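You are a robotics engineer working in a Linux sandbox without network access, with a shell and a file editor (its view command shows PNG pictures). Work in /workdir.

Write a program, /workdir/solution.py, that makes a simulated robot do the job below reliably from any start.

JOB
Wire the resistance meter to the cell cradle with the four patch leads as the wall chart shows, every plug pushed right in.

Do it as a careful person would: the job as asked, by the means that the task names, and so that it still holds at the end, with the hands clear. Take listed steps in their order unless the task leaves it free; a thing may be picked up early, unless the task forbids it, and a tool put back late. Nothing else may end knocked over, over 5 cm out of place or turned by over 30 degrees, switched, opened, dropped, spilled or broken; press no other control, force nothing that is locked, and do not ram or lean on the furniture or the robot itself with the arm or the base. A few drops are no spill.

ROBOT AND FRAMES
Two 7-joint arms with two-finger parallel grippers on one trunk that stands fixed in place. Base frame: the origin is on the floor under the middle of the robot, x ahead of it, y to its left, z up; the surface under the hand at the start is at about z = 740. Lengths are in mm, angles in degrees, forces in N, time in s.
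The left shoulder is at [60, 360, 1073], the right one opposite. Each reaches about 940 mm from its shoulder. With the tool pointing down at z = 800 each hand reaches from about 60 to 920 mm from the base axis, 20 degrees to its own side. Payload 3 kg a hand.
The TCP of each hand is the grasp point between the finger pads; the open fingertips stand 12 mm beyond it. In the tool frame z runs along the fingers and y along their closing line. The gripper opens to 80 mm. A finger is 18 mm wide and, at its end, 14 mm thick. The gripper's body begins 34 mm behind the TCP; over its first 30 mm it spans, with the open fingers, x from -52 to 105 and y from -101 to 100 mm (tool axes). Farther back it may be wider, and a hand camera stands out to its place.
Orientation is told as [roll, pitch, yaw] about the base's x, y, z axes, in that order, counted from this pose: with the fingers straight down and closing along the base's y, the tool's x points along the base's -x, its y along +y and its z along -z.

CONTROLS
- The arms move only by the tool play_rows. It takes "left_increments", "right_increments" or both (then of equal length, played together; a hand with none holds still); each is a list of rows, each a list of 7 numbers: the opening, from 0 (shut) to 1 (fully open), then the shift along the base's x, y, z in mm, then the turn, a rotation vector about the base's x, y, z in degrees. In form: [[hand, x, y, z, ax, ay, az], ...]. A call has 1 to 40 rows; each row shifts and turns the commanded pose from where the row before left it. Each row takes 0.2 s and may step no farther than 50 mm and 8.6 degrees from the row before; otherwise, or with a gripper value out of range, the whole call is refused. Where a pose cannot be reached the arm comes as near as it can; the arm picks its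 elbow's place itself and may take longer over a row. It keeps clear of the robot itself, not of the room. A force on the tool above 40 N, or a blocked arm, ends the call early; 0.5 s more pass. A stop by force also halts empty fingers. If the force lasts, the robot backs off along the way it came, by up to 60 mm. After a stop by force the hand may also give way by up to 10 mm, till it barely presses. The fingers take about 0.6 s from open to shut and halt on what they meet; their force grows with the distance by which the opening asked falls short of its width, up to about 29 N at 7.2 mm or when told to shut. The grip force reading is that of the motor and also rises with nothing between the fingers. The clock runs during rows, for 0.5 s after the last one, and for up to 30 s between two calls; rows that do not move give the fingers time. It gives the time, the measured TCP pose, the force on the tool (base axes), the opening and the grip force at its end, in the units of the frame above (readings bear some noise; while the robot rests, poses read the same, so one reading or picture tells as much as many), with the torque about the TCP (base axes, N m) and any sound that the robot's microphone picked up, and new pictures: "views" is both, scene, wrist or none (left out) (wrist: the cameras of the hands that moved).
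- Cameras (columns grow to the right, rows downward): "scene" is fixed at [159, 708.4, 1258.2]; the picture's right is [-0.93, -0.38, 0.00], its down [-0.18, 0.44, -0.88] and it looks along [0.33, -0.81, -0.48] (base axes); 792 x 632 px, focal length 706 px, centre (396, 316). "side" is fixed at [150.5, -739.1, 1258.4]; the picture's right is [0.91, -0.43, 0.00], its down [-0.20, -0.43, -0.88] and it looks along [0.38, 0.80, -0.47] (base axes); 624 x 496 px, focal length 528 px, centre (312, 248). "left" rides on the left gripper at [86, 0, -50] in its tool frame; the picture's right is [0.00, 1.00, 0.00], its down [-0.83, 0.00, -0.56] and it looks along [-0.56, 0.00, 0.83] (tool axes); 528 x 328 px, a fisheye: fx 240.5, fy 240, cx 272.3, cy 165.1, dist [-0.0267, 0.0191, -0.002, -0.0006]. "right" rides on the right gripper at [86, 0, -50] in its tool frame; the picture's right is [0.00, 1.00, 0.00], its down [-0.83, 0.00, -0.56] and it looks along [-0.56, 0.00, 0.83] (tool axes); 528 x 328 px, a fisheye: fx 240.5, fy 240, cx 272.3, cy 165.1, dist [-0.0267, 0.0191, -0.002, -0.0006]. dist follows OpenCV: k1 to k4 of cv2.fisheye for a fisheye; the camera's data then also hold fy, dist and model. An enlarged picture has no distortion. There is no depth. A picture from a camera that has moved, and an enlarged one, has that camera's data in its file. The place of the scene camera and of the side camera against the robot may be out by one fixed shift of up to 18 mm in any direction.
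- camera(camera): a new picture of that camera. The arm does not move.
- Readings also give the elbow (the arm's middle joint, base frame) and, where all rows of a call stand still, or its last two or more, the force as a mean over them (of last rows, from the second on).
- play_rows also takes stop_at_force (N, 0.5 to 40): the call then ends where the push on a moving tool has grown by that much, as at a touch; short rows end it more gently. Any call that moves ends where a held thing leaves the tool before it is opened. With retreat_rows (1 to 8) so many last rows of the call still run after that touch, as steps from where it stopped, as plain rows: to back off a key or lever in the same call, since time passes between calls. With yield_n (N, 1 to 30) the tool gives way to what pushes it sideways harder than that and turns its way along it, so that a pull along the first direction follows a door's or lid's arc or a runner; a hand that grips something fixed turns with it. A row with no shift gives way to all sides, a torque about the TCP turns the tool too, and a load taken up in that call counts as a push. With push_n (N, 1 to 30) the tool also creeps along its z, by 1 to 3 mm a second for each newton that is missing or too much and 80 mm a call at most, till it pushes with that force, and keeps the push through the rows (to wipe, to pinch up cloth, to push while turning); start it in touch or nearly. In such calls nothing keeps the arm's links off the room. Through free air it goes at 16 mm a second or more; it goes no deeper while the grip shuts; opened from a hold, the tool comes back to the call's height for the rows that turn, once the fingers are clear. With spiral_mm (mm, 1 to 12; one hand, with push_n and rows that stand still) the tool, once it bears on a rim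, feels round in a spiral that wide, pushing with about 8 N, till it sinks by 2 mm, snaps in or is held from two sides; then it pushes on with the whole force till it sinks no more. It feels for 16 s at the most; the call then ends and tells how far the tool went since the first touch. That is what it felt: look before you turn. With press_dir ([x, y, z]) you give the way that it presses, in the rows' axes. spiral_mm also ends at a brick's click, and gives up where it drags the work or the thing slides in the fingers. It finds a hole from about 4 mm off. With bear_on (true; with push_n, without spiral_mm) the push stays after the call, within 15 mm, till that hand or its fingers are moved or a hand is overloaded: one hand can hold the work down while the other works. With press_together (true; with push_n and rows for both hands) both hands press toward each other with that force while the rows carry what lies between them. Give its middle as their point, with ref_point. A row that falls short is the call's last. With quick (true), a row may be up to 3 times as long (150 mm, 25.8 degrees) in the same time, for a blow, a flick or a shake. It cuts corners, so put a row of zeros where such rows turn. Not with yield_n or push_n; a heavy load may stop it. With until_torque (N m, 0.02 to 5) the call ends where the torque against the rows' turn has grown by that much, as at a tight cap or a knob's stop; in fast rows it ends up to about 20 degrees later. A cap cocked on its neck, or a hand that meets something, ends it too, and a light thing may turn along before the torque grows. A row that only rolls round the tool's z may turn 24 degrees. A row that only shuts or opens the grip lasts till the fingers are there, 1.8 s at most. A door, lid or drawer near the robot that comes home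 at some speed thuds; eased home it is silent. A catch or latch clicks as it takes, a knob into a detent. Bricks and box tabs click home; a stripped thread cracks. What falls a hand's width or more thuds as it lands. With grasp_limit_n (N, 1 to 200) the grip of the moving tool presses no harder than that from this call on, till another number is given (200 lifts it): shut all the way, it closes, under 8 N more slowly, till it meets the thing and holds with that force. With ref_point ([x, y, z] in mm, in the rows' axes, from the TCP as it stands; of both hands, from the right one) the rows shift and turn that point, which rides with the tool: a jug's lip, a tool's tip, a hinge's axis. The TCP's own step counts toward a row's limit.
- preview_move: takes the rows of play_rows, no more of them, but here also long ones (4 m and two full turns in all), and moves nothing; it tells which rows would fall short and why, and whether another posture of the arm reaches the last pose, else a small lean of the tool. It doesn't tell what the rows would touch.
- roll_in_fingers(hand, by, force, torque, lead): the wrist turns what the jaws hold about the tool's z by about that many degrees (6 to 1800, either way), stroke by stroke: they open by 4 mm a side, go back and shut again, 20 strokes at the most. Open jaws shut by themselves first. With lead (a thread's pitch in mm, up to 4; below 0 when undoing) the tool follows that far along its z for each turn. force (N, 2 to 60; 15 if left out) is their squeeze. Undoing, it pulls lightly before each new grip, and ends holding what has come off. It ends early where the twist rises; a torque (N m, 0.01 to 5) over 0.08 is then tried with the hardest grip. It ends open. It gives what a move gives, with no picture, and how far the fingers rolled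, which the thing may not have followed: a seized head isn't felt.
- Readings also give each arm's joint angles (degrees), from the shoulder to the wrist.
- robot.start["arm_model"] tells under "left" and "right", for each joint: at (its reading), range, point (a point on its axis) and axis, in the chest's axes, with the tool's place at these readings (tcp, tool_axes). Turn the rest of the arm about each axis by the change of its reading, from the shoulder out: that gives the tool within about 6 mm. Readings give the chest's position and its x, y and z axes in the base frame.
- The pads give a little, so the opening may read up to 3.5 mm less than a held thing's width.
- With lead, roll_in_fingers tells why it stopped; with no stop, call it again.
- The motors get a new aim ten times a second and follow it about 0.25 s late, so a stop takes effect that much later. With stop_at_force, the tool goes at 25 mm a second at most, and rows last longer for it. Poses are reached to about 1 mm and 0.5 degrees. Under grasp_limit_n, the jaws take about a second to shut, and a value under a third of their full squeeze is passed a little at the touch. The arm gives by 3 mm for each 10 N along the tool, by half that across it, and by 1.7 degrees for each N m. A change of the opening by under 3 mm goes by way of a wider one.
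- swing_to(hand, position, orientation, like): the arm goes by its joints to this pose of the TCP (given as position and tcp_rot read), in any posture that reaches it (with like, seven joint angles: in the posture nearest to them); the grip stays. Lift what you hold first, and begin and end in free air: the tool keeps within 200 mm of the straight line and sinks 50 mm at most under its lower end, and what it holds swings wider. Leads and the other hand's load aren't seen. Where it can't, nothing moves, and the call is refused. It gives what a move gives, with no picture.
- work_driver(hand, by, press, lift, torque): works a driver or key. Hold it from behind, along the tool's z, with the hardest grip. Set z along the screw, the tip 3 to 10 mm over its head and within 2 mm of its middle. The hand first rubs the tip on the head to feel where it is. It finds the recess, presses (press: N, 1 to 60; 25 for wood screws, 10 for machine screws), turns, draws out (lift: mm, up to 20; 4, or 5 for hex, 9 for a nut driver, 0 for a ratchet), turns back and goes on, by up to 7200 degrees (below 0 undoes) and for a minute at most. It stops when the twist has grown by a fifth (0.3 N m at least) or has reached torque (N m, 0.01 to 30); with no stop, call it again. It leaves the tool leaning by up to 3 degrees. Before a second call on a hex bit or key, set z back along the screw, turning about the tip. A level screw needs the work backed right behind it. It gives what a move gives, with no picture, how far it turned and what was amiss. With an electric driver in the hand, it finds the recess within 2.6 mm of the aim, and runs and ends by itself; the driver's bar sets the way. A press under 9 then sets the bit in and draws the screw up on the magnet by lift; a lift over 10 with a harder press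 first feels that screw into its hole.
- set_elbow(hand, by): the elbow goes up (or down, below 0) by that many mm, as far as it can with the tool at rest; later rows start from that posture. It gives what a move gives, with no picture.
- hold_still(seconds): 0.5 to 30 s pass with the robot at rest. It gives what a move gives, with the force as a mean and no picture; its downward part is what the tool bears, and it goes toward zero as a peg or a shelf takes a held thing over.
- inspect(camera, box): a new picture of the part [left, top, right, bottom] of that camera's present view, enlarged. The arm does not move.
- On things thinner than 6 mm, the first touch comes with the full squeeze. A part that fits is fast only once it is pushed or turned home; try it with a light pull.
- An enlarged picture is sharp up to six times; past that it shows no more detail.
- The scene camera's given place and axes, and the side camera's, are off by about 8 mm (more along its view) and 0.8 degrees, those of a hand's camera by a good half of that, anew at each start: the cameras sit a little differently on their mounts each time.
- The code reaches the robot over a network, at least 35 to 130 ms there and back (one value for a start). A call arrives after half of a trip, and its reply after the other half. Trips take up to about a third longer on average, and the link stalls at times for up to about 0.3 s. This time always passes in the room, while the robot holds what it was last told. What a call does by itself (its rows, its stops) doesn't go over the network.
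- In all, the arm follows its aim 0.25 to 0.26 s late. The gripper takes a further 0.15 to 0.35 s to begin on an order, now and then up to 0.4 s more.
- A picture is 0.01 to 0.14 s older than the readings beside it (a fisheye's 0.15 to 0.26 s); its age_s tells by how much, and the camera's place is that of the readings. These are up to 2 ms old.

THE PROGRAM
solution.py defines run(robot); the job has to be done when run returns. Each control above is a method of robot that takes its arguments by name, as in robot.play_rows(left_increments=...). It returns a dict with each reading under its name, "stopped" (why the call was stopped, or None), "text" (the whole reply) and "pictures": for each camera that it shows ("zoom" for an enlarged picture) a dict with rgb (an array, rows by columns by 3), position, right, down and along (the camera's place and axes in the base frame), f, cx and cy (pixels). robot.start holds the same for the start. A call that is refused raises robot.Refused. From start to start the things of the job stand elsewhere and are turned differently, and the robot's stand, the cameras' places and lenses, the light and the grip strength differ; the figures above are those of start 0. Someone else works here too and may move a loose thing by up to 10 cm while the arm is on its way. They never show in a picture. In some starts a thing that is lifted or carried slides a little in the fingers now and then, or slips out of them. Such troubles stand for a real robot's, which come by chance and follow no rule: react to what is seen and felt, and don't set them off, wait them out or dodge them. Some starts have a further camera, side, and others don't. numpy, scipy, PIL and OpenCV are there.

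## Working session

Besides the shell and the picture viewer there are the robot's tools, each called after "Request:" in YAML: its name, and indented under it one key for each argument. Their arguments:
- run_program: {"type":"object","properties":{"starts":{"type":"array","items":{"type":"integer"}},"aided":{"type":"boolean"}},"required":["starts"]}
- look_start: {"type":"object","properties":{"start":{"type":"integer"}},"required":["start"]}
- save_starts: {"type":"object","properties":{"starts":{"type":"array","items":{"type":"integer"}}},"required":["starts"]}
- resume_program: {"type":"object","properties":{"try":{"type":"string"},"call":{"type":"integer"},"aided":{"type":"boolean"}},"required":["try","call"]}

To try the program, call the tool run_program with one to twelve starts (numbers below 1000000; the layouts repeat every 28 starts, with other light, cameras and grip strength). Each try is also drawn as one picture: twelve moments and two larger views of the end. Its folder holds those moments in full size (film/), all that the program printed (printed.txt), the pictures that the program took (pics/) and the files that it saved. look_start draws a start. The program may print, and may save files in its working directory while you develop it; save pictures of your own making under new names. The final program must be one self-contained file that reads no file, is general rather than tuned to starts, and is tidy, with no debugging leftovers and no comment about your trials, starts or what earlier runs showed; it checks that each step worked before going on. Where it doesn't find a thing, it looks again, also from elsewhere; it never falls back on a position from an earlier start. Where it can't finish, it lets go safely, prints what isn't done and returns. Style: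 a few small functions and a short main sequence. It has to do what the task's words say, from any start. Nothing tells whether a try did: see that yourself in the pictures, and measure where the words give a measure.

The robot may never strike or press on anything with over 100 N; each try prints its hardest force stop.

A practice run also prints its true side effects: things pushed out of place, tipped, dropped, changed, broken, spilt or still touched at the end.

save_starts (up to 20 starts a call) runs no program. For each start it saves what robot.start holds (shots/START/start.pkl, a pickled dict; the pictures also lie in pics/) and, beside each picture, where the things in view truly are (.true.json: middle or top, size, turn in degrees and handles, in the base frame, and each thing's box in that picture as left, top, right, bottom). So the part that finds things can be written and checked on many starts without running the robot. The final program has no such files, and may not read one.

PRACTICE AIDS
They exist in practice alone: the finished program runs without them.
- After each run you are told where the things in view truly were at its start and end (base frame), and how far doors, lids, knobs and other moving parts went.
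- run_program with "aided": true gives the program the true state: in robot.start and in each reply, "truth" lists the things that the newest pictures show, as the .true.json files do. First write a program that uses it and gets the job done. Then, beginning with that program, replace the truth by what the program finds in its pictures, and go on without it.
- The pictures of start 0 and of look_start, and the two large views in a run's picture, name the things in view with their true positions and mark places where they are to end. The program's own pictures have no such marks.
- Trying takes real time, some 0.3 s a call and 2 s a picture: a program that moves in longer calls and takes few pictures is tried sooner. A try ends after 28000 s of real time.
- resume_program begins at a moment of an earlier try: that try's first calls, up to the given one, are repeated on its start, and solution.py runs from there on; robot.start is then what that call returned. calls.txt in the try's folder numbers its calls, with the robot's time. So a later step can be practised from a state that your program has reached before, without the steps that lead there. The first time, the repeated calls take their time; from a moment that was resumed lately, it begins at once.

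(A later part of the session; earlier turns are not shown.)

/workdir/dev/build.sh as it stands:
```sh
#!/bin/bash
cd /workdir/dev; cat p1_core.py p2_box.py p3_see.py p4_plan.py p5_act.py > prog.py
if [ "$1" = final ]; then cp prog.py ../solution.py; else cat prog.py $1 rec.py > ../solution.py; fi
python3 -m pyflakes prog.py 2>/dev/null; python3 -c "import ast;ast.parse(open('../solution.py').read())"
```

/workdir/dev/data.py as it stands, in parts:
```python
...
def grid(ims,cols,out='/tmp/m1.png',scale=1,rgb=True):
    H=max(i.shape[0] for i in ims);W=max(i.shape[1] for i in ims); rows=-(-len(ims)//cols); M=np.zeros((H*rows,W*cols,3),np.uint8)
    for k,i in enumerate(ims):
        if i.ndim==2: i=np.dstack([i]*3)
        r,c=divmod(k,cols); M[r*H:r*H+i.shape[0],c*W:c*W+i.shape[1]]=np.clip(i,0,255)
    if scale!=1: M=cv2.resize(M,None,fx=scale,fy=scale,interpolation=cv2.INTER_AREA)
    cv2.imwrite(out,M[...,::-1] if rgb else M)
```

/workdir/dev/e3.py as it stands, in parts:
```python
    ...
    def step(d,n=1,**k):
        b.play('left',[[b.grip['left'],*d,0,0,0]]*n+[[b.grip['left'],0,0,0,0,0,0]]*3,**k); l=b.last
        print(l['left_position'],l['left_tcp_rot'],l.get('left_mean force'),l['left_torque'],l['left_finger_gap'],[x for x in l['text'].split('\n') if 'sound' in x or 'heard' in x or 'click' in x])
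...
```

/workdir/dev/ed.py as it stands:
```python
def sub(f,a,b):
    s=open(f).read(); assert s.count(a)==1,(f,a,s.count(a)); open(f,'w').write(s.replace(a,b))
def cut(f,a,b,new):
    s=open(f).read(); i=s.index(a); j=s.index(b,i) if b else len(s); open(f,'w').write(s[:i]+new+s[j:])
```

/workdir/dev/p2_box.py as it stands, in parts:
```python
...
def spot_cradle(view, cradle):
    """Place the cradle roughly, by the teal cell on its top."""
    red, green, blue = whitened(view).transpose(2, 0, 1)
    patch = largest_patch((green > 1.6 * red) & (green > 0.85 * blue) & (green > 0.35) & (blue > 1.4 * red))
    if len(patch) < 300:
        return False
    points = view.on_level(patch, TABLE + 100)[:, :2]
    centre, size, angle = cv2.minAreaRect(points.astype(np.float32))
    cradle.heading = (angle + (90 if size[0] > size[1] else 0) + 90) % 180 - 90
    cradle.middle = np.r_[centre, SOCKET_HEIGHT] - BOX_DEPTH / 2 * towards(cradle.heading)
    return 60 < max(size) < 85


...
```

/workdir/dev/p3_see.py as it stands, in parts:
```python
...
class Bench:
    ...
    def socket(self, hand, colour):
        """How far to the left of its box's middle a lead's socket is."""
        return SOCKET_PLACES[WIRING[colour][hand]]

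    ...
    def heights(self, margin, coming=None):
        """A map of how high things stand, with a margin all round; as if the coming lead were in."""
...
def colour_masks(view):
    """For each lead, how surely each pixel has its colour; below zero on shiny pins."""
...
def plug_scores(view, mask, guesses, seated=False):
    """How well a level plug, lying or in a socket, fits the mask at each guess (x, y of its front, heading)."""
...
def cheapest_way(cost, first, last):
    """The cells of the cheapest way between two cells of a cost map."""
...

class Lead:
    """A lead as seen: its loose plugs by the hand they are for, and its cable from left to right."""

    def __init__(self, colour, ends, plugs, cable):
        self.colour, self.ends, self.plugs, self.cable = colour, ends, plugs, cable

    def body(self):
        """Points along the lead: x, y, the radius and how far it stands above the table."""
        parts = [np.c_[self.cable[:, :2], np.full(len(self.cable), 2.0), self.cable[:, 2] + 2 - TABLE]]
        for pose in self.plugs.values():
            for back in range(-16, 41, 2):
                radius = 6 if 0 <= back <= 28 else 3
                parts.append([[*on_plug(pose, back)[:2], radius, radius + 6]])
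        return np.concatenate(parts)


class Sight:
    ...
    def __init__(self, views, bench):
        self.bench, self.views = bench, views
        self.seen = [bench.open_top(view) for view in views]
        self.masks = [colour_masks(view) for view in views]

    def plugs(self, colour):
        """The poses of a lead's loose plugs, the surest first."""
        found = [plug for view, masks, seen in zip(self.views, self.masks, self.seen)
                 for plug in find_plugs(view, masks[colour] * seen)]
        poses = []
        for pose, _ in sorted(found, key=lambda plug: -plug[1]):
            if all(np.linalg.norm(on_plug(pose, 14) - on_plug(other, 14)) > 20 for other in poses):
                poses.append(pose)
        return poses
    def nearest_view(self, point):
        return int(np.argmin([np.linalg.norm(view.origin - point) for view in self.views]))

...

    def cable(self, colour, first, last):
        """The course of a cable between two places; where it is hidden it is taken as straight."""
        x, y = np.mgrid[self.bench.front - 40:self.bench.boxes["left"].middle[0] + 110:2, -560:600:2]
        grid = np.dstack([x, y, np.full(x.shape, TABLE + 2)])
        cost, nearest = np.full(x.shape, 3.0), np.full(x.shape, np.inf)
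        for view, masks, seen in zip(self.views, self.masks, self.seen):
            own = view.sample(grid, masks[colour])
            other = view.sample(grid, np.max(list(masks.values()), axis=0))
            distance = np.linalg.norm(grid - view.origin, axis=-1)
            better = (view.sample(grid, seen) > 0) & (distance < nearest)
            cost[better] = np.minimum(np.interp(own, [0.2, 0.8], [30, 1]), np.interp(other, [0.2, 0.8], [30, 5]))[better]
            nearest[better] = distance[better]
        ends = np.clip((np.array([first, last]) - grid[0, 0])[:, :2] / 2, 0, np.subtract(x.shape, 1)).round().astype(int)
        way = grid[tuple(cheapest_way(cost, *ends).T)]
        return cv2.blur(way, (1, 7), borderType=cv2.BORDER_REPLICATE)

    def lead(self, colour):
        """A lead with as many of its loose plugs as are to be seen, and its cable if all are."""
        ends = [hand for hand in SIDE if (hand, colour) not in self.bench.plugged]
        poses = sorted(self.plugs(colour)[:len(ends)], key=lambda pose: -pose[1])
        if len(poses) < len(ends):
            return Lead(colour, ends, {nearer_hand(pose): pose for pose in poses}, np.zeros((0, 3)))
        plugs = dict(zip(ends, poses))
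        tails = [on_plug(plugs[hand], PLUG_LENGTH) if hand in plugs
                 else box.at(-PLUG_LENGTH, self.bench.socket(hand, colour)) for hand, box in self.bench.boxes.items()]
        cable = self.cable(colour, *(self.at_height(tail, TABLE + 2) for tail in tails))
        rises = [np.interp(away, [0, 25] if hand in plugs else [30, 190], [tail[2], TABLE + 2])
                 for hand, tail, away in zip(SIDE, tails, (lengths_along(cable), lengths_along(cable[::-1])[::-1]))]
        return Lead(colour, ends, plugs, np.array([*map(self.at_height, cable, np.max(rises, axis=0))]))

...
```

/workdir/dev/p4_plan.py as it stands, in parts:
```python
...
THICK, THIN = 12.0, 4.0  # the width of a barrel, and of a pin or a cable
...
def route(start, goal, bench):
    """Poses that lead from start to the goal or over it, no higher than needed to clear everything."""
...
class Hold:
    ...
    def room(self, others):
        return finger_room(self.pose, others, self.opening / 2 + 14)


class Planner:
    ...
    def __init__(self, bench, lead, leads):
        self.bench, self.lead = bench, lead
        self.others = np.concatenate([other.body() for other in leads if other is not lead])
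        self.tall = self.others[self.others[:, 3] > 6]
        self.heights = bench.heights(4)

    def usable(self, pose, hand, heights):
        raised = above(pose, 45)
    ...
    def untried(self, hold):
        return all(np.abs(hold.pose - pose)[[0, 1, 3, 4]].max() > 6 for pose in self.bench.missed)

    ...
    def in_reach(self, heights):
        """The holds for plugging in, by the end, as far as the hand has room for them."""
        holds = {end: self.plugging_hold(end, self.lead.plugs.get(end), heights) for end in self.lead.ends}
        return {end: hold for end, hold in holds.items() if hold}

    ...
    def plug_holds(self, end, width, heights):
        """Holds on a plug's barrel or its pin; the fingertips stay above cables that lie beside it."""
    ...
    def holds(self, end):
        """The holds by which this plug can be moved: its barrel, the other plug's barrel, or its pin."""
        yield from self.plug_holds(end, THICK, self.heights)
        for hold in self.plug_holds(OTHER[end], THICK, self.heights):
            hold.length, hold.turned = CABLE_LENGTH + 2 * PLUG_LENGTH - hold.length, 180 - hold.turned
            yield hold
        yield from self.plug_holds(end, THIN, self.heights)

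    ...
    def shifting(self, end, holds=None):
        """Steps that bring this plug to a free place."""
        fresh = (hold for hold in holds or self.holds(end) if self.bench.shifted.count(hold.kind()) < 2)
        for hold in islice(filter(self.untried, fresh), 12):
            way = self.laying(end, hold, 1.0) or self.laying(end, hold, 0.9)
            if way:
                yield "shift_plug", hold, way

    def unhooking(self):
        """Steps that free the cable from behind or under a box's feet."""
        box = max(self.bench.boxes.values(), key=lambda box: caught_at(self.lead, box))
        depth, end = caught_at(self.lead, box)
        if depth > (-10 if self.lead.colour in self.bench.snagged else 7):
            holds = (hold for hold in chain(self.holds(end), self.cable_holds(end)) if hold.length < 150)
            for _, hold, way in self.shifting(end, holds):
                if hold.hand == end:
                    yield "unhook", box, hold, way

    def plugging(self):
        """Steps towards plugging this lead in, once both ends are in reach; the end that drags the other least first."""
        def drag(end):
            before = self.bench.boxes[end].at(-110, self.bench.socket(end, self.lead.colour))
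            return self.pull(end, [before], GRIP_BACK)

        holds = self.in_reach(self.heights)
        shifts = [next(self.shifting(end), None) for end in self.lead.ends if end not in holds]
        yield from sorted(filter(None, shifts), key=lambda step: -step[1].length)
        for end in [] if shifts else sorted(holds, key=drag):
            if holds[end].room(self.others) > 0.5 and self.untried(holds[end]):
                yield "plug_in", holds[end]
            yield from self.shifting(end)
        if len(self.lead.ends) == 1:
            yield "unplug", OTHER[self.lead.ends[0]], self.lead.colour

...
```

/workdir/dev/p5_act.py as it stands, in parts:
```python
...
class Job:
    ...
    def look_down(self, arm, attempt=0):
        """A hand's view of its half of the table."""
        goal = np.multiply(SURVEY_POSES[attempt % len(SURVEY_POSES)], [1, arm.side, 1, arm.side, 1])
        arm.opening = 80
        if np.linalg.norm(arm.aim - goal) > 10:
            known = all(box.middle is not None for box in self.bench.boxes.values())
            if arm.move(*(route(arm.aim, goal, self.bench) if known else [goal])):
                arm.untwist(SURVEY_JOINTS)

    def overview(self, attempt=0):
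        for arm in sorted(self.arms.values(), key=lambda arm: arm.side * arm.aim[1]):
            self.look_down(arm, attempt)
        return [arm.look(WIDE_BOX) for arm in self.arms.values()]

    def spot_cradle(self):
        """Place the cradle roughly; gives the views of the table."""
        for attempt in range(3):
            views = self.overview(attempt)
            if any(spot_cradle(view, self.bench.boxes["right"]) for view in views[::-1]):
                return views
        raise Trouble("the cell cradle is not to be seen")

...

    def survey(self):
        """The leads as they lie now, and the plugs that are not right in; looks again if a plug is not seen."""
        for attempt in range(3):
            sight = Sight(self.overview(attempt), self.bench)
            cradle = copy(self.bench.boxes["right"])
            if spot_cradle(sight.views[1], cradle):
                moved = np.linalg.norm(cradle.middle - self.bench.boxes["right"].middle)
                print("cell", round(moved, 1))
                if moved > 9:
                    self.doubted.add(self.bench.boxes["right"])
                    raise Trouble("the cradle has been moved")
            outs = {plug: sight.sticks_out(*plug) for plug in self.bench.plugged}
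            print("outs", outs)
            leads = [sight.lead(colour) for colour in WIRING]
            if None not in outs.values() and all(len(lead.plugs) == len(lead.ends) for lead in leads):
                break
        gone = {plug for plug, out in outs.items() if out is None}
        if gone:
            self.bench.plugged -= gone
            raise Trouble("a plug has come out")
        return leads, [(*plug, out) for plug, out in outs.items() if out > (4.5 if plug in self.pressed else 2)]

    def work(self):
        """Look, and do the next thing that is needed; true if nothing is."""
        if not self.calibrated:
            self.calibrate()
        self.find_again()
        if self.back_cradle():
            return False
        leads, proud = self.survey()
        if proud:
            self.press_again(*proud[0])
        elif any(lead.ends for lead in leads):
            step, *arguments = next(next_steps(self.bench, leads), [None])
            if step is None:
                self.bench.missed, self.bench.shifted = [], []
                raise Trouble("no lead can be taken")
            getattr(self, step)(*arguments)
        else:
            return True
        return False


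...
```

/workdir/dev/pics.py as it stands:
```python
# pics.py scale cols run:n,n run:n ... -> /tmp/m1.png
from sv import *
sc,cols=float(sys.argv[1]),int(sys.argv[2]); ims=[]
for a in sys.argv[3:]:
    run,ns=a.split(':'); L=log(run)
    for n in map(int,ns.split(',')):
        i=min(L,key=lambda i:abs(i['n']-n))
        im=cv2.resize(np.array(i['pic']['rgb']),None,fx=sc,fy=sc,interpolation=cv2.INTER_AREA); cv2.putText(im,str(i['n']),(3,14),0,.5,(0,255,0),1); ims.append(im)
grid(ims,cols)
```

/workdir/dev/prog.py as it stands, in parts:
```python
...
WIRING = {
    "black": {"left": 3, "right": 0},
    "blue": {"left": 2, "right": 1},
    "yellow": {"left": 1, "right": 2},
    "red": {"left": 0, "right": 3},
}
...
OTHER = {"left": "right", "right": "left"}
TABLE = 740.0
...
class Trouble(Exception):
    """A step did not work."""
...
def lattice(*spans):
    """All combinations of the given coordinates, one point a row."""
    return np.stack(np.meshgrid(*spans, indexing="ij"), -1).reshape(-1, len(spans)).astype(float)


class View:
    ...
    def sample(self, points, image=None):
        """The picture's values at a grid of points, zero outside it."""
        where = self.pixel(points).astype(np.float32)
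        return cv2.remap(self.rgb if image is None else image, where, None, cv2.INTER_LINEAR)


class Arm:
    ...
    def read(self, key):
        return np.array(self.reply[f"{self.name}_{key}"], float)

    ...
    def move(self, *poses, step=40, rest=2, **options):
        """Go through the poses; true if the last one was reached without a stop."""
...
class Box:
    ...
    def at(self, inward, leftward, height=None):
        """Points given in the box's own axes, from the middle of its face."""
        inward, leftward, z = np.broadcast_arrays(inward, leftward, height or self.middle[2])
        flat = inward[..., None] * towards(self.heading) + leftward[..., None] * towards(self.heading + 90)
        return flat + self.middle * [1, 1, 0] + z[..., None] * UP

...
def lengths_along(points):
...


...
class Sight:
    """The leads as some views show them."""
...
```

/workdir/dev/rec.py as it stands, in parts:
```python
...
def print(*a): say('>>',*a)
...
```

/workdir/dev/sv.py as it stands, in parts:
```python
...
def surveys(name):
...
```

View /tmp/m1.png

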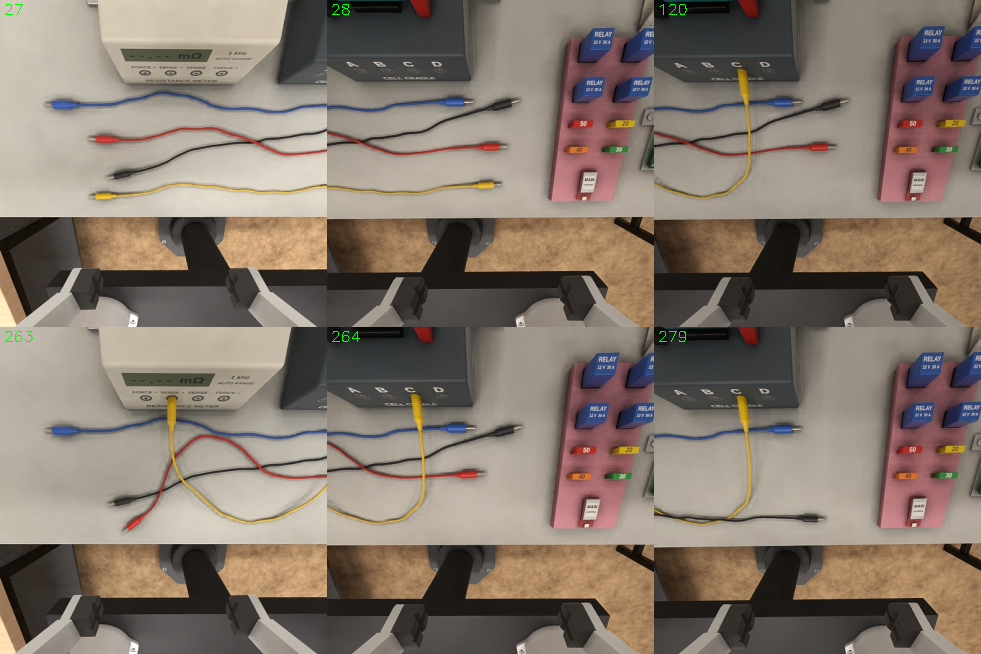

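```bash
cd /workdir/dev; cat t8.py; cat sv.py; python3 pics.py 0.62 4 026_start41:208,209,227,228,283,284,399,400 026_start31:159,160,183,184 026_start46:140,141,190,191
```

```text
from sv import *
exec(open('p4_plan.py').read())
def fmt(step):
    o=[]
    for x in step:
        if isinstance(x,Hold): o.append(f'hold({x.colour},{x.hand},{np.round(x.pose).astype(int).tolist()},s={x.length:.0f},o{x.opening:.0f})')
        elif isinstance(x,(list,np.ndarray)): o.append(f'{np.round(x[0]).astype(int).tolist()}..{np.round(x[-1]).astype(int).tolist()}')
        elif isinstance(x,Box): o.append(x.name)
        else: o.append(str(x))
    return ' '.join(o)
if __name__=='__main__':
  for n,V,B,i in surveys(sys.argv[1]):
    if len(sys.argv)>2 and str(n) not in sys.argv[2:]: continue
    t=time.time(); S=Sight(V,B); leads=[S.lead(c) for c in WIRING]
    print(n,{k[0][0]+k[1]:S.sticks_out(*k) for k in B.plugged},fmt(next(next_steps(B,leads),['none'])),round(time.time()-t,1))
# top views of all surveys of a run: sv.py run [first last]
from t6 import *
import sys
def bench_of(st):
    B=Bench()
    for h,(m,hd) in st['boxes'].items(): B.boxes[h].middle,B.boxes[h].heading=m,hd
    B.front,B.left,B.right=st['edges']; B.plugged=set(st['plugged']); return B
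def view_of(i,st):
    h=i['cam']; l=i['last']; ro=l[h+'_tcp_rot']; tip=lattice([-11,11],l[h+'_finger_gap']/2+np.array([-2,18]),[-12,14])
    return View(i['pic'],st['mounts'][h],[np.array(l[h+'_position'])+tip*[1,s,1]@tool_axes(ro[2]+180,ro[1]).T for s in(1,-1)])
def surveys(name):
    L=log(name); S=[i for i in L if i['st'].startswith('overview<survey')]
    for a,b in zip(S[::2],S[1::2]):
        st=b['state'] or [i for i in L if i['state']][0]['state']; yield b['n'],[view_of(i,st) for i in(a,b)],bench_of(st),b
if __name__=='__main__':
    ims=[]; lo,hi=(int(sys.argv[2]),int(sys.argv[3])) if len(sys.argv)>2 else (0,1e9)
    for n,V,B,_ in surveys(sys.argv[1]):
        if lo<=n<=hi:
            im=draw(V,B,[],2.4); cv2.putText(im,str(n),(3,14),0,.5,(0,255,0),1); ims.append(im)
    grid(ims,3)
```

View /tmp/m1.png

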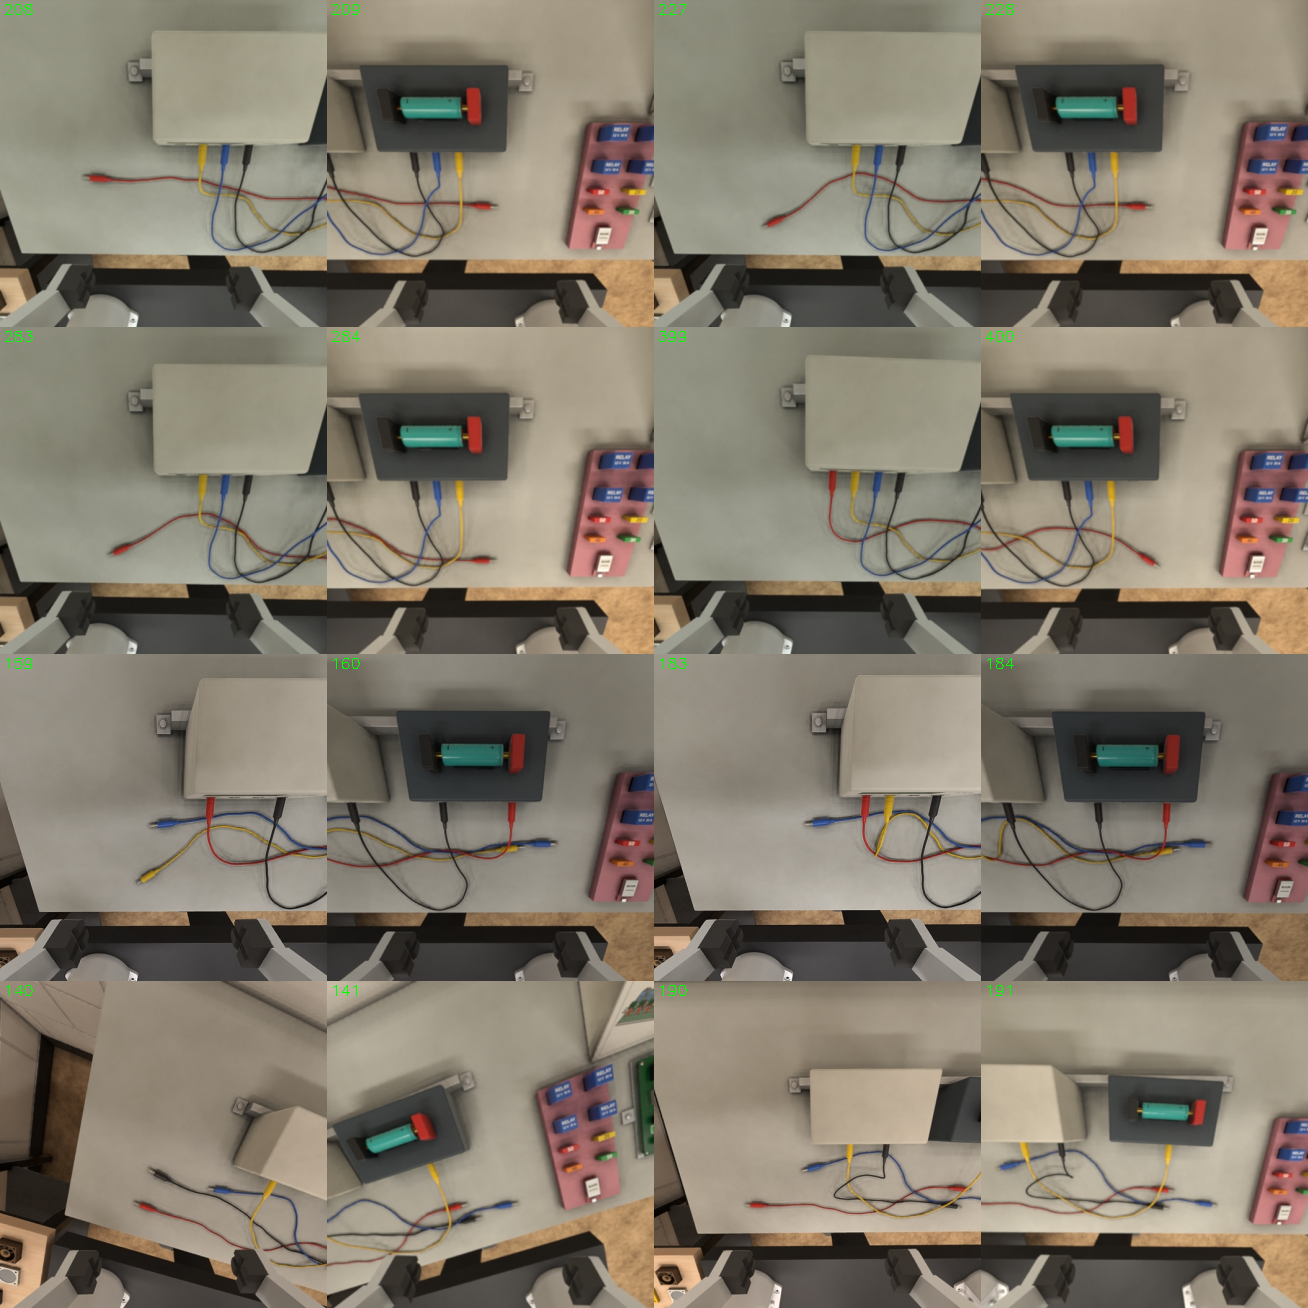

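```bash
cd /workdir/dev; cat t6.py | head -40; python3 - <<'EOF'
from ed import *
cut('p3_see.py',"class Lead:","    def body(",'''class Lead:
    """A lead as seen: its loose plugs by the hand they are for, its cable from left to right, the leads over it."""

    def __init__(self, colour, ends, plugs, cable, over):
        self.colour, self.ends, self.plugs, self.cable, self.over = colour, ends, plugs, cable, over

''')
sub('p3_see.py','''        self.masks = [colour_masks(view) for view in views]

''','''        self.masks = [colour_masks(view) for view in views]
        x, y = np.mgrid[bench.front - 40:bench.boxes["left"].middle[0] + 110:2, -560:600:2]
        self.grid = np.dstack([x, y, np.full(x.shape, TABLE + 2)])
        distances = [np.where(view.sample(self.grid, seen), np.linalg.norm(self.grid - view.origin, axis=-1), np.inf)
                     for view, seen in zip(views, self.seen)]
        self.hidden, nearest = np.isinf(distances).all(0), np.argmin(distances, axis=0)
        self.from_above = {colour: ~self.hidden * nearest.choose([view.sample(self.grid, masks[colour])
                           for view, masks in zip(views, self.masks)]) for colour in WIRING}

''')
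cut('p3_see.py',"    def cable(self","    def lead(",'''    def cable(self, colour, first, last):
        """The course of a cable between two places, straight where it is hidden; and the leads that cross over it."""
        own, some = self.from_above[colour], np.max(list(self.from_above.values()), axis=0)
        cost = np.minimum(np.interp(own, [0.15, 0.4, 0.8], [30, 3, 1]), np.interp(some, [0.15, 0.5], [30, 5]))
        ends = np.clip((np.array([first, last]) - self.grid[0, 0])[:, :2] / 2, 0, np.subtract(own.shape, 1))
        way = tuple(cheapest_way(np.where(self.hidden, 4, cost), *ends.round().astype(int)).T)
        over = {other for other, mask in self.from_above.items() if (mask - own)[way].max() > 0.45}
        return cv2.blur(self.grid[way], (1, 7), borderType=cv2.BORDER_REPLICATE), over

''')
sub('p3_see.py',"np.zeros((0, 3)))","np.zeros((0, 3)), set())")
sub('p3_see.py',"cable = self.cable(colour,","cable, over = self.cable(colour,")
sub('p3_see.py',"np.max(rises, axis=0))]))","np.max(rises, axis=0))]), over)")
EOF
./build.sh
```

```text
from cal import *
import time
def draw(V,B,leads,sc=1.5):
    X,Y=np.mgrid[B.boxes['left'].middle[0]+120:B.front-40:-sc,520:-500:-sc]; P=np.dstack([X,Y,X*0+743]); im=np.where((Y>0)[...,None],V[0].sample(P,whitened(V[0])),V[1].sample(P,whitened(V[1])))*190
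    im=np.clip(im,0,255).astype(np.uint8); px=lambda p:np.round(np.c_[(520-p[:,1])/sc,(X[0,0]-p[:,0])/sc]).astype(np.int32)
    for l in leads:
        if l is None: continue
        col=dict(black=(255,255,255),blue=(0,255,255),yellow=(0,120,0),red=(255,0,255))[l.colour]
        cv2.polylines(im,[px(l.cable)],False,col,1)
        for p in l.plugs.values(): cv2.arrowedLine(im,*map(tuple,px(np.array([on_plug(p,40),on_plug(p,-16)])).tolist()),col,1)
    for b in B.boxes.values(): cv2.polylines(im,[px(b.outline())],True,(0,255,0),1)
    return im
if __name__=='__main__':
  ims=[]
  for k in (29,34,35,36,40,45):
    L,B,M=calibrated(f'010_start{k}'); V=[View(i['pic'],M[i['cam']]) for i in L[:2]]; t=time.time(); B.learn_edges(*V); S=Sight(V,B)
    leads=[S.lead(c) for c in WIRING]; print(k,round(time.time()-t,1),[round(np.linalg.norm(np.diff(l.cable,axis=0),axis=1).sum()) for l in leads]); ims.append(draw(V,B,leads))
  grid(ims,2)
```

```bash
cd /workdir/dev; head -12 cal.py; cat > ov.py <<'EOF'
from sv import *
import glob,os
from multiprocessing import Pool
def f(name):
    try: n,V,B,i=next(surveys(name))
    except Exception as e: return name+' -'
    S=Sight(V,B); leads=[S.lead(c) for c in WIRING]
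    raised=[t['name'].split()[0] for t in i['truth'] if 'patch' in t['name'] and t['top_z']>745.5]
    return f"{name} raised={raised} "+' '.join(f'{o}>{l.colour}' for l in leads for o in l.over)+f" len={[round(lengths_along(l.cable)[-1]) if len(l.cable) else 0 for l in leads]}"
if __name__=='__main__':
    for r in Pool(8).map(f,[os.path.basename(d) for d in sorted(glob.glob('/workdir/runs/02[46]*'))]): print(r)
EOF
nproc; python3 ov.py; python3 t8.py 026_start41 228 284 400
```

```text
from data import *
import types
exec(open('p1_core.py').read()); exec(open('p2_box.py').read()); exec(open('p3_see.py').read())
np.set_printoptions(precision=2,suppress=True,linewidth=170)
def calibrated(name):
    L=log(name); B=Bench(); meter,cradle=B.boxes.values(); Z=np.zeros(6); M={}
    spot_cradle(View([i for i in L if i['cam']=='right'][0]['pic'],Z),cradle); c=[i for i in L if i['tag']=='cal']; spot_meter(View(c[0]['pic'],Z),meter)
    for h,b in(('left',meter),('right',cradle)):
        arm=types.SimpleNamespace(mount=Z); S=[]
        for i in c:
            if i['cam']!=h: continue
            v=View(i['pic'],Z); p=find_sockets(v,b,SOCKET_PLACES)
2
024_start0 raised=['red', 'yellow', 'blue', 'black'] blue>black len=[461, 463, 466, 464]
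024_start10 raised=['red', 'yellow', 'blue', 'black']  len=[465, 466, 468, 466]
024_start11 raised=['red', 'yellow', 'blue', 'black']  len=[462, 465, 464, 462]
024_start14 raised=['red', 'yellow', 'blue', 'black']  len=[466, 468, 466, 468]
024_start15 raised=['red', 'yellow', 'blue', 'black'] red>blue blue>red len=[465, 467, 464, 463]
024_start16 raised=['red', 'yellow', 'blue', 'black']  len=[464, 468, 466, 465]
024_start17 raised=['red', 'yellow', 'blue', 'black'] black>yellow blue>red len=[464, 468, 469, 467]
024_start19 raised=['red', 'yellow', 'blue', 'black'] black>yellow len=[463, 466, 462, 464]
024_start2 raised=['red', 'yellow', 'blue', 'black'] black>yellow black>red len=[464, 467, 468, 465]
024_start3 raised=['red', 'yellow', 'blue', 'black'] red>yellow blue>yellow blue>red len=[465, 468, 468, 464]
024_start4 raised=['red', 'yellow', 'blue', 'black'] red>black black>blue len=[464, 467, 468, 465]
024_start7 raised=['red', 'yellow', 'blue', 'black'] blue>black black>blue black>red blue>red len=[463, 466, 464, 464]
026_start2 raised=['red', 'yellow', 'blue', 'black'] black>yellow black>red len=[464, 465, 465, 464]
026_start29 raised=['red', 'yellow', 'blue', 'black'] red>blue black>yellow len=[466, 467, 471, 466]
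026_start31 raised=['red', 'yellow', 'blue', 'black'] red>yellow blue>yellow blue>red len=[464, 468, 469, 467]
026_start33 raised=['red', 'yellow', 'blue', 'black'] black>blue yellow>blue len=[467, 469, 469, 467]
026_start34 raised=['red', 'yellow', 'blue', 'black'] yellow>black black>blue black>yellow len=[468, 474, 469, 467]
026_start36 raised=['red', 'yellow', 'blue', 'black']  len=[467, 467, 469, 467]
026_start37 raised=['red', 'yellow', 'blue', 'black'] red>black len=[465, 467, 468, 467]
026_start40 raised=['red', 'yellow', 'blue', 'black']  len=[464, 461, 467, 466]
026_start41 raised=['red', 'yellow', 'blue', 'black'] yellow>black black>yellow blue>red len=[464, 465, 464, 466]
026_start44 raised=['red', 'yellow', 'blue', 'black']  len=[466, 467, 468, 465]
026_start45 raised=['red', 'yellow', 'blue', 'black'] yellow>black black>yellow blue>red len=[463, 467, 469, 467]
026_start46 raised=['red', 'yellow', 'blue', 'black'] black>red len=[467, 478, 468, 467]
228 {'ryellow': np.float64(-0.5), 'lblack': np.float64(-2.0), 'rblue': np.float64(0.5), 'rblack': np.float64(-6.0), 'lyellow': np.float64(0.0), 'lblue': np.float64(1.5)} shift_plug hold(red,right,[370, -183, 753, -94, 0],s=13,o44) [325, -182, 793, -90, 0]..[325, -182, 753, -90, 0] 1.3
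284 {'ryellow': np.float64(0.0), 'lblack': np.float64(-6.0), 'rblue': np.float64(0.5), 'rblack': np.float64(-6.0), 'lyellow': np.float64(-2.0), 'lblue': np.float64(-0.5)} plug_in hold(red,left,[337, 287, 756, 116, 34],s=0,o20) 0.9
400 {'ryellow': np.float64(-0.5), 'lblack': np.float64(-1.0), 'rblue': np.float64(0.5), 'rblack': np.float64(-6.0), 'lyellow': np.float64(-0.5), 'lred': np.float64(-1.5), 'lblue': np.float64(1.0)} plug_in hold(red,right,[328, -205, 756, -126, 34],s=0,o20) 0.9
```

```bash
cd /workdir/dev; cat > ov2.py <<'EOF'
from sv import *
import glob,os,re
from multiprocessing import Pool
def f(name):
    T=open(f'/workdir/runs/{name}/log.txt').read(); lifts={int(m[1]):(m[2],m[3]) for m in re.finditer(r'== #(\d+) shift_plug hold\((\w+),(\w+),.*s=5\d\d',T)}
    out=[]; SV=list(surveys(name))
    for k,(n,V,B,i) in enumerate(SV[:-1]):
        if n not in lifts: continue
        S=Sight(V,B); leads={c:S.lead(c) for c in WIRING}; c,h=lifts[n]
        over=[o for o in leads[c].over if len(leads[o].ends)==2]
        mv={}
        for o in WIRING:
            if o!=c and len(leads[o].ends)==2:
                a,b=([np.array(t['centre']) for t in j['truth'] if t['name']==o+' banana plug'] for j in (i,SV[k+1][3]))
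                if len(a)==len(b)==2: mv[o]=[int(np.linalg.norm(x-y)) for x,y in zip(a,b)]
        out.append(f'{name} #{n} {c} {h} over={over} moved={mv}')
    return out
if __name__=='__main__':
    for r in Pool(2).map(f,[os.path.basename(d) for d in sorted(glob.glob('/workdir/runs/02[46]*'))]): 
        for x in r: print(x)
EOF
python3 ov2.py
```

```text
024_start0 #182 blue left over=[] moved={}
024_start10 #175 blue left over=[] moved={}
024_start11 #247 blue left over=[] moved={}
024_start15 #161 blue left over=[] moved={}
024_start16 #221 blue right over=[] moved={}
024_start17 #196 blue right over=[] moved={'red': [0, 0]}
024_start19 #118 red left over=[] moved={'blue': [0, 0]}
024_start19 #184 blue right over=[] moved={}
024_start19 #207 blue right over=[] moved={}
024_start2 #150 black left over=[] moved={'blue': [0, 0]}
024_start2 #216 blue right over=[] moved={}
024_start3 #229 blue left over=[] moved={}
024_start4 #179 blue left over=[] moved={}
024_start7 #73 blue left over=['black'] moved={'black': [137, 211], 'red': [0, 0]}
024_start7 #156 black left over=[] moved={'red': [0, 3]}
026_start2 #152 black left over=[] moved={'blue': [0, 0]}
026_start2 #245 blue right over=[] moved={}
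026_start29 #127 red left over=[] moved={'blue': [3, 2]}
026_start29 #197 blue right over=[] moved={}
026_start31 #309 yellow left over=['blue'] moved={'blue': [0, 0]}
026_start31 #377 blue left over=[] moved={}
026_start33 #76 blue left over=[] moved={'black': [0, 0], 'red': [0, 0]}
026_start33 #172 black right over=[] moved={'red': [0, 0]}
026_start33 #242 red left over=[] moved={}
026_start34 #194 blue left over=[] moved={'red': [2, 1]}
026_start36 #307 blue right over=[] moved={}
026_start37 #264 black left over=['red'] moved={'blue': [0, 0], 'red': [918, 800]}
026_start37 #504 blue left over=[] moved={'red': [0, 1]}
026_start40 #154 blue right over=['black'] moved={'black': [1, 0], 'red': [0, 1]}
026_start41 #138 blue right over=[] moved={'red': [0, 1]}
026_start44 #204 blue right over=[] moved={}
026_start45 #204 blue right over=[] moved={'red': [0, 0]}
026_start46 #286 black right over=['red'] moved={'red': [0, 5]}
026_start46 #423 red left over=[] moved={}
```

```bash
cd /workdir/dev; python3 - <<'EOF'
from ed import *
sub('p3_see.py','straight where it is hidden; and the leads that cross over it."""','straight where it is hidden; and how much each lead covers it."""')
sub('p3_see.py',"over = {other for other, mask in self.from_above.items() if (mask - own)[way].max() > 0.45}","covered = {other: np.maximum((mask - own)[way] - 0.3, 0).sum() for other, mask in self.from_above.items()}")
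sub('p3_see.py',"borderType=cv2.BORDER_REPLICATE), over","borderType=cv2.BORDER_REPLICATE), covered")
sub('p3_see.py',"np.zeros((0, 3)), set())","np.zeros((0, 3)), dict.fromkeys(WIRING, 0))")
sub('p3_see.py',"cable, over = self.cable(colour,","cable, covered = self.cable(colour,")
sub('p3_see.py',"axis=0))]), over)","axis=0))]), covered)")
cut('p3_see.py',"class Lead:","    def body(",'''class Lead:
    """A lead as seen: its loose plugs by the hand they are for, and its cable from left to right."""

    def __init__(self, colour, ends, plugs, cable, covered):
        self.colour, self.ends, self.plugs, self.cable, self.covered = colour, ends, plugs, cable, covered

    def lies_under(self, other):
        return self.covered[other.colour] > max(other.covered[self.colour], 0.15)

''')
sub('p4_plan.py',"""        self.heights = bench.heights(4)

""","""        self.buried = any(len(other.ends) == 2 and lead.lies_under(other) for other in leads)
        self.heights = bench.heights(4)

""")
sub('p4_plan.py','''        """The holds by which this plug can be moved: its barrel, the other plug's barrel, or its pin."""
''','''        """The holds by which this plug can be moved: its barrel, the other plug's barrel, or its pin.

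        A lead is not lifted whole from under a loose one, which it would carry off.
        """
''')
sub('p4_plan.py',"        for hold in self.plug_holds(OTHER[end], THICK, self.heights):","        for hold in () if self.buried else self.plug_holds(OTHER[end], THICK, self.heights):")
sub('p4_plan.py',"if depth > (-10 if self.lead.colour in self.bench.snagged else 7):","if depth > -10 if self.lead.colour in self.bench.snagged else depth > 7 and not self.bench.plugged:")
cut('p4_plan.py',"        holds = self.in_reach(self.heights)\n        shifts","        if len(self.lead.ends) == 1:",'''        holds = {end: hold for end, hold in self.in_reach(self.heights).items()
                 if hold.room(self.others) > 0.5 and self.untried(hold)}
        shifts = [next(self.shifting(end), None) for end in self.lead.ends if end not in holds]
        yield from sorted(filter(None, shifts), key=lambda step: -step[1].length)
        if not shifts:
            yield "plug_in", holds[min(holds, key=drag)]
''')
sub('p4_plan.py',"once both ends are in reach;","once both ends can be taken;")
sub('p2_box.py',"""    if len(patch) < 300:
        return False
    points""","""    if len(patch) < 300 or patch.min() == 0:
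        return False
    points""")
sub('p5_act.py',"""        arm.opening = 80
        if np.linalg.norm(arm.aim - goal) > 10:
            known = all(box.middle is not None for box in self.bench.boxes.values())
            if arm.move(*(route(arm.aim, goal, self.bench) if known else [goal])):
""","""        if self.calibrated:
            goal[0] += max(self.bench.boxes["left"].middle[0] - 485, 0)
        arm.opening = 80
        if np.linalg.norm(arm.aim - goal) > 10:
            known = all(box.middle is not None for box in self.bench.boxes.values())
            if arm.move(*(route(arm.aim, goal, self.bench) if known else [goal])):
""")
cut('p5_act.py',"    def survey(","    def work(",'''    def check_cradle(self, view):
        cradle = self.bench.boxes["right"]
        seen = copy(cradle)
        if spot_cradle(view, seen) and np.linalg.norm(seen.middle - cradle.middle) > 9:
            self.doubted.add(cradle)
            raise Trouble("the cradle has been moved")
        print("cell", round(np.linalg.norm(seen.middle - cradle.middle), 1))

    def survey(self):
        """The leads as they lie now, and the plugs that are not right in; looks again if a plug is not seen."""
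        views, outs = [], {}
        for attempt in range(3):
            views += self.overview(attempt)
            self.check_cradle(views[1])
            sight = Sight(views, self.bench)
            outs.update(sight.sticking_out(self.bench.plugged - set(outs), views[-2:]))
            print("outs", outs)
            leads = [sight.lead(colour) for colour in WIRING]
            if set(outs) == self.bench.plugged and all(len(lead.plugs) == len(lead.ends) for lead in leads):
                break
        if set(outs) != self.bench.plugged:
            self.bench.plugged = set(outs)
            raise Trouble("a plug has come out")
        return leads, [(*plug, out) for plug, out in outs.items() if out > (4.5 if plug in self.pressed else 2)]

''')
EOF
grep -n "nearest_view\|sticks_out" p*.py
```

```text
p3_see.py:222:    def nearest_view(self, point):
p3_see.py:225:    def sticks_out(self, hand, colour):
p3_see.py:228:        index = self.nearest_view(box.middle)
p3_see.py:259:        eye = self.views[self.nearest_view(point)].origin
prog.py:529:    def nearest_view(self, point):
prog.py:532:    def sticks_out(self, hand, colour):
prog.py:535:        index = self.nearest_view(box.middle)
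prog.py:566:        eye = self.views[self.nearest_view(point)].origin
prog.py:1190:            outs = {plug: sight.sticks_out(*plug) for plug in self.bench.plugged}
```

```bash
cd /workdir/dev; python3 - <<'EOF'
from ed import *
cut('p3_see.py',"    def nearest_view(","    def cable(",'''    def nearest_first(self, point):
        """The views with their masks, by their distance from a point."""
        return sorted(zip(self.views, self.masks), key=lambda pair: np.linalg.norm(pair[0].origin - point))

    def sticks_out(self, hand, colour):
        """How far a plug in its socket stands from being right in; None if there is none."""
        box, place = self.bench.boxes[hand], self.bench.socket(hand, colour)
        outs, asides, turns = lattice(np.arange(-6, 18, 0.5), np.arange(-4, 5), [-5, 0, 5]).T
        guesses = np.c_[box.at(-outs, place + asides)[:, :2], box.heading + turns]
        for view, masks in self.nearest_first(box.middle):
            scores = plug_scores(view, masks[colour], guesses, seated=True)
            if scores.max() > 0.35:
                return outs[scores.argmax()]
        return None

''')
sub('p3_see.py',"eye = self.views[self.nearest_view(point)].origin","eye = self.nearest_first(point)[0][0].origin")
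cut('p5_act.py',"        views, outs = [], {}","        return leads, [(",'''        views = []
        for attempt in range(3):
            views += self.overview(attempt)
            self.check_cradle(views[1])
            sight = Sight(views, self.bench)
            outs = {plug: sight.sticks_out(*plug) for plug in self.bench.plugged}
            print("outs", outs)
            leads = [sight.lead(colour) for colour in WIRING]
            if None not in outs.values() and all(len(lead.plugs) == len(lead.ends) for lead in leads):
                break
        if None in outs.values():
            self.bench.plugged = {plug for plug, out in outs.items() if out is not None}
            raise Trouble("a plug has come out")
''')
EOF
./build.sh; python3 t8.py 024_start7 73; python3 t8.py 026_start37 120 264;  python3 t8.py 026_start31 141 160; python3 t8.py 026_start46 137 ; python3 t8.py 026_start40 154; cat ini.py
```

```text
73 {'lyellow': np.float64(0.0), 'ryellow': np.float64(-0.5)} shift_plug hold(black,right,[431, -340, 755, -90, 15],s=527,o76) [334, 155, 1275, -90, -29]..[334, -337, 755, -90, 15] 2.1
120 {'ryellow': np.float64(0.0), 'lyellow': np.float64(0.0)} shift_plug hold(red,left,[503, 309, 753, 90, 0],s=13,o20) [398, 257, 793, 100, 0]..[398, 257, 753, 100, 0] 1.8
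264 {'ryellow': np.float64(0.0), 'lyellow': np.float64(0.0)} shift_plug hold(red,right,[475, -161, 755, -88, 15],s=13,o44) [436, -197, 795, -90, 15]..[436, -197, 755, -90, 15] 1.5
141 {'rred': np.float64(-1.0), 'rblack': np.float64(-5.5), 'lred': np.float64(0.0), 'lblack': np.float64(0.5)} shift_plug hold(yellow,left,[427, 271, 755, 92, 15],s=13,o20) [339, 227, 795, 100, 15]..[339, 227, 755, 100, 15] 1.4
160 {'rred': np.float64(-1.5), 'rblack': np.float64(-4.0), 'lred': np.float64(0.5), 'lblack': np.float64(2.0)} shift_plug hold(blue,left,[423, 194, 757, 96, -15],s=527,o60) [317, -320, 1277, 90, -59]..[317, 172, 757, 90, -15] 1.6
137 {'ryellow': np.float64(0.5), 'lyellow': np.float64(1.0)} shift_plug hold(black,left,[415, 299, 755, 82, 15],s=527,o20) [365, -65, 1275, 90, -29]..[365, 427, 755, 90, 15] 1.4
154 {'ryellow': np.float64(2.0), 'lyellow': np.float64(0.0)} shift_plug hold(blue,right,[335, -186, 755, -90, 15],s=527,o20) [315, 245, 1275, -90, -29]..[315, -247, 755, -90, 15] 1.4
from sv import *
exec(open('p4_plan.py').read())
RUNS={0:'019_start0',2:'020_start2',5:'019_start5',6:'022_start6',8:'021_start8',12:'022_start12'}
RUNS.update({k:f'023_start{k}' for k in (1,3,4,7,9,10,11,13,14,15,17,18)})
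def first(k):
    n,V,B,i=next(surveys(RUNS[k])); B.front=min(B.front,B.boxes['left'].middle[0]-230); return V,B
if __name__=='__main__':
  from t8 import fmt as _f
  import t8; t8.Hold=Hold; t8.Box=Box
  for k in sorted(RUNS):
    V,B=first(k); t=time.time()
    S=Sight(V,B); leads=[S.lead(c) for c in WIRING]
    m=B.boxes['left'].middle; o=f'{k:2d} '
    for l in leads:
        P=Planner(B,l,leads); o+='|'+l.colour[:3]; H=P.in_reach(P.heights)
        for e in SIDE:
            if e not in l.plugs: o+=' ?'; continue
            c=('R' if H[e].room(P.others)>.5 else 'c')+f'{(H[e].opening-20)/2:.0f}' if e in H else 'v' if any(P.plug_holds(e,THICK,P.heights)) else 'p' if any(P.plug_holds(e,THIN,P.heights)) else 'X'
            o+=f' {c:3s}'
    t1=time.time(); s=next(next_steps(B,leads),['none']); print(o,_f(s),round(time.time()-t1,1))
```

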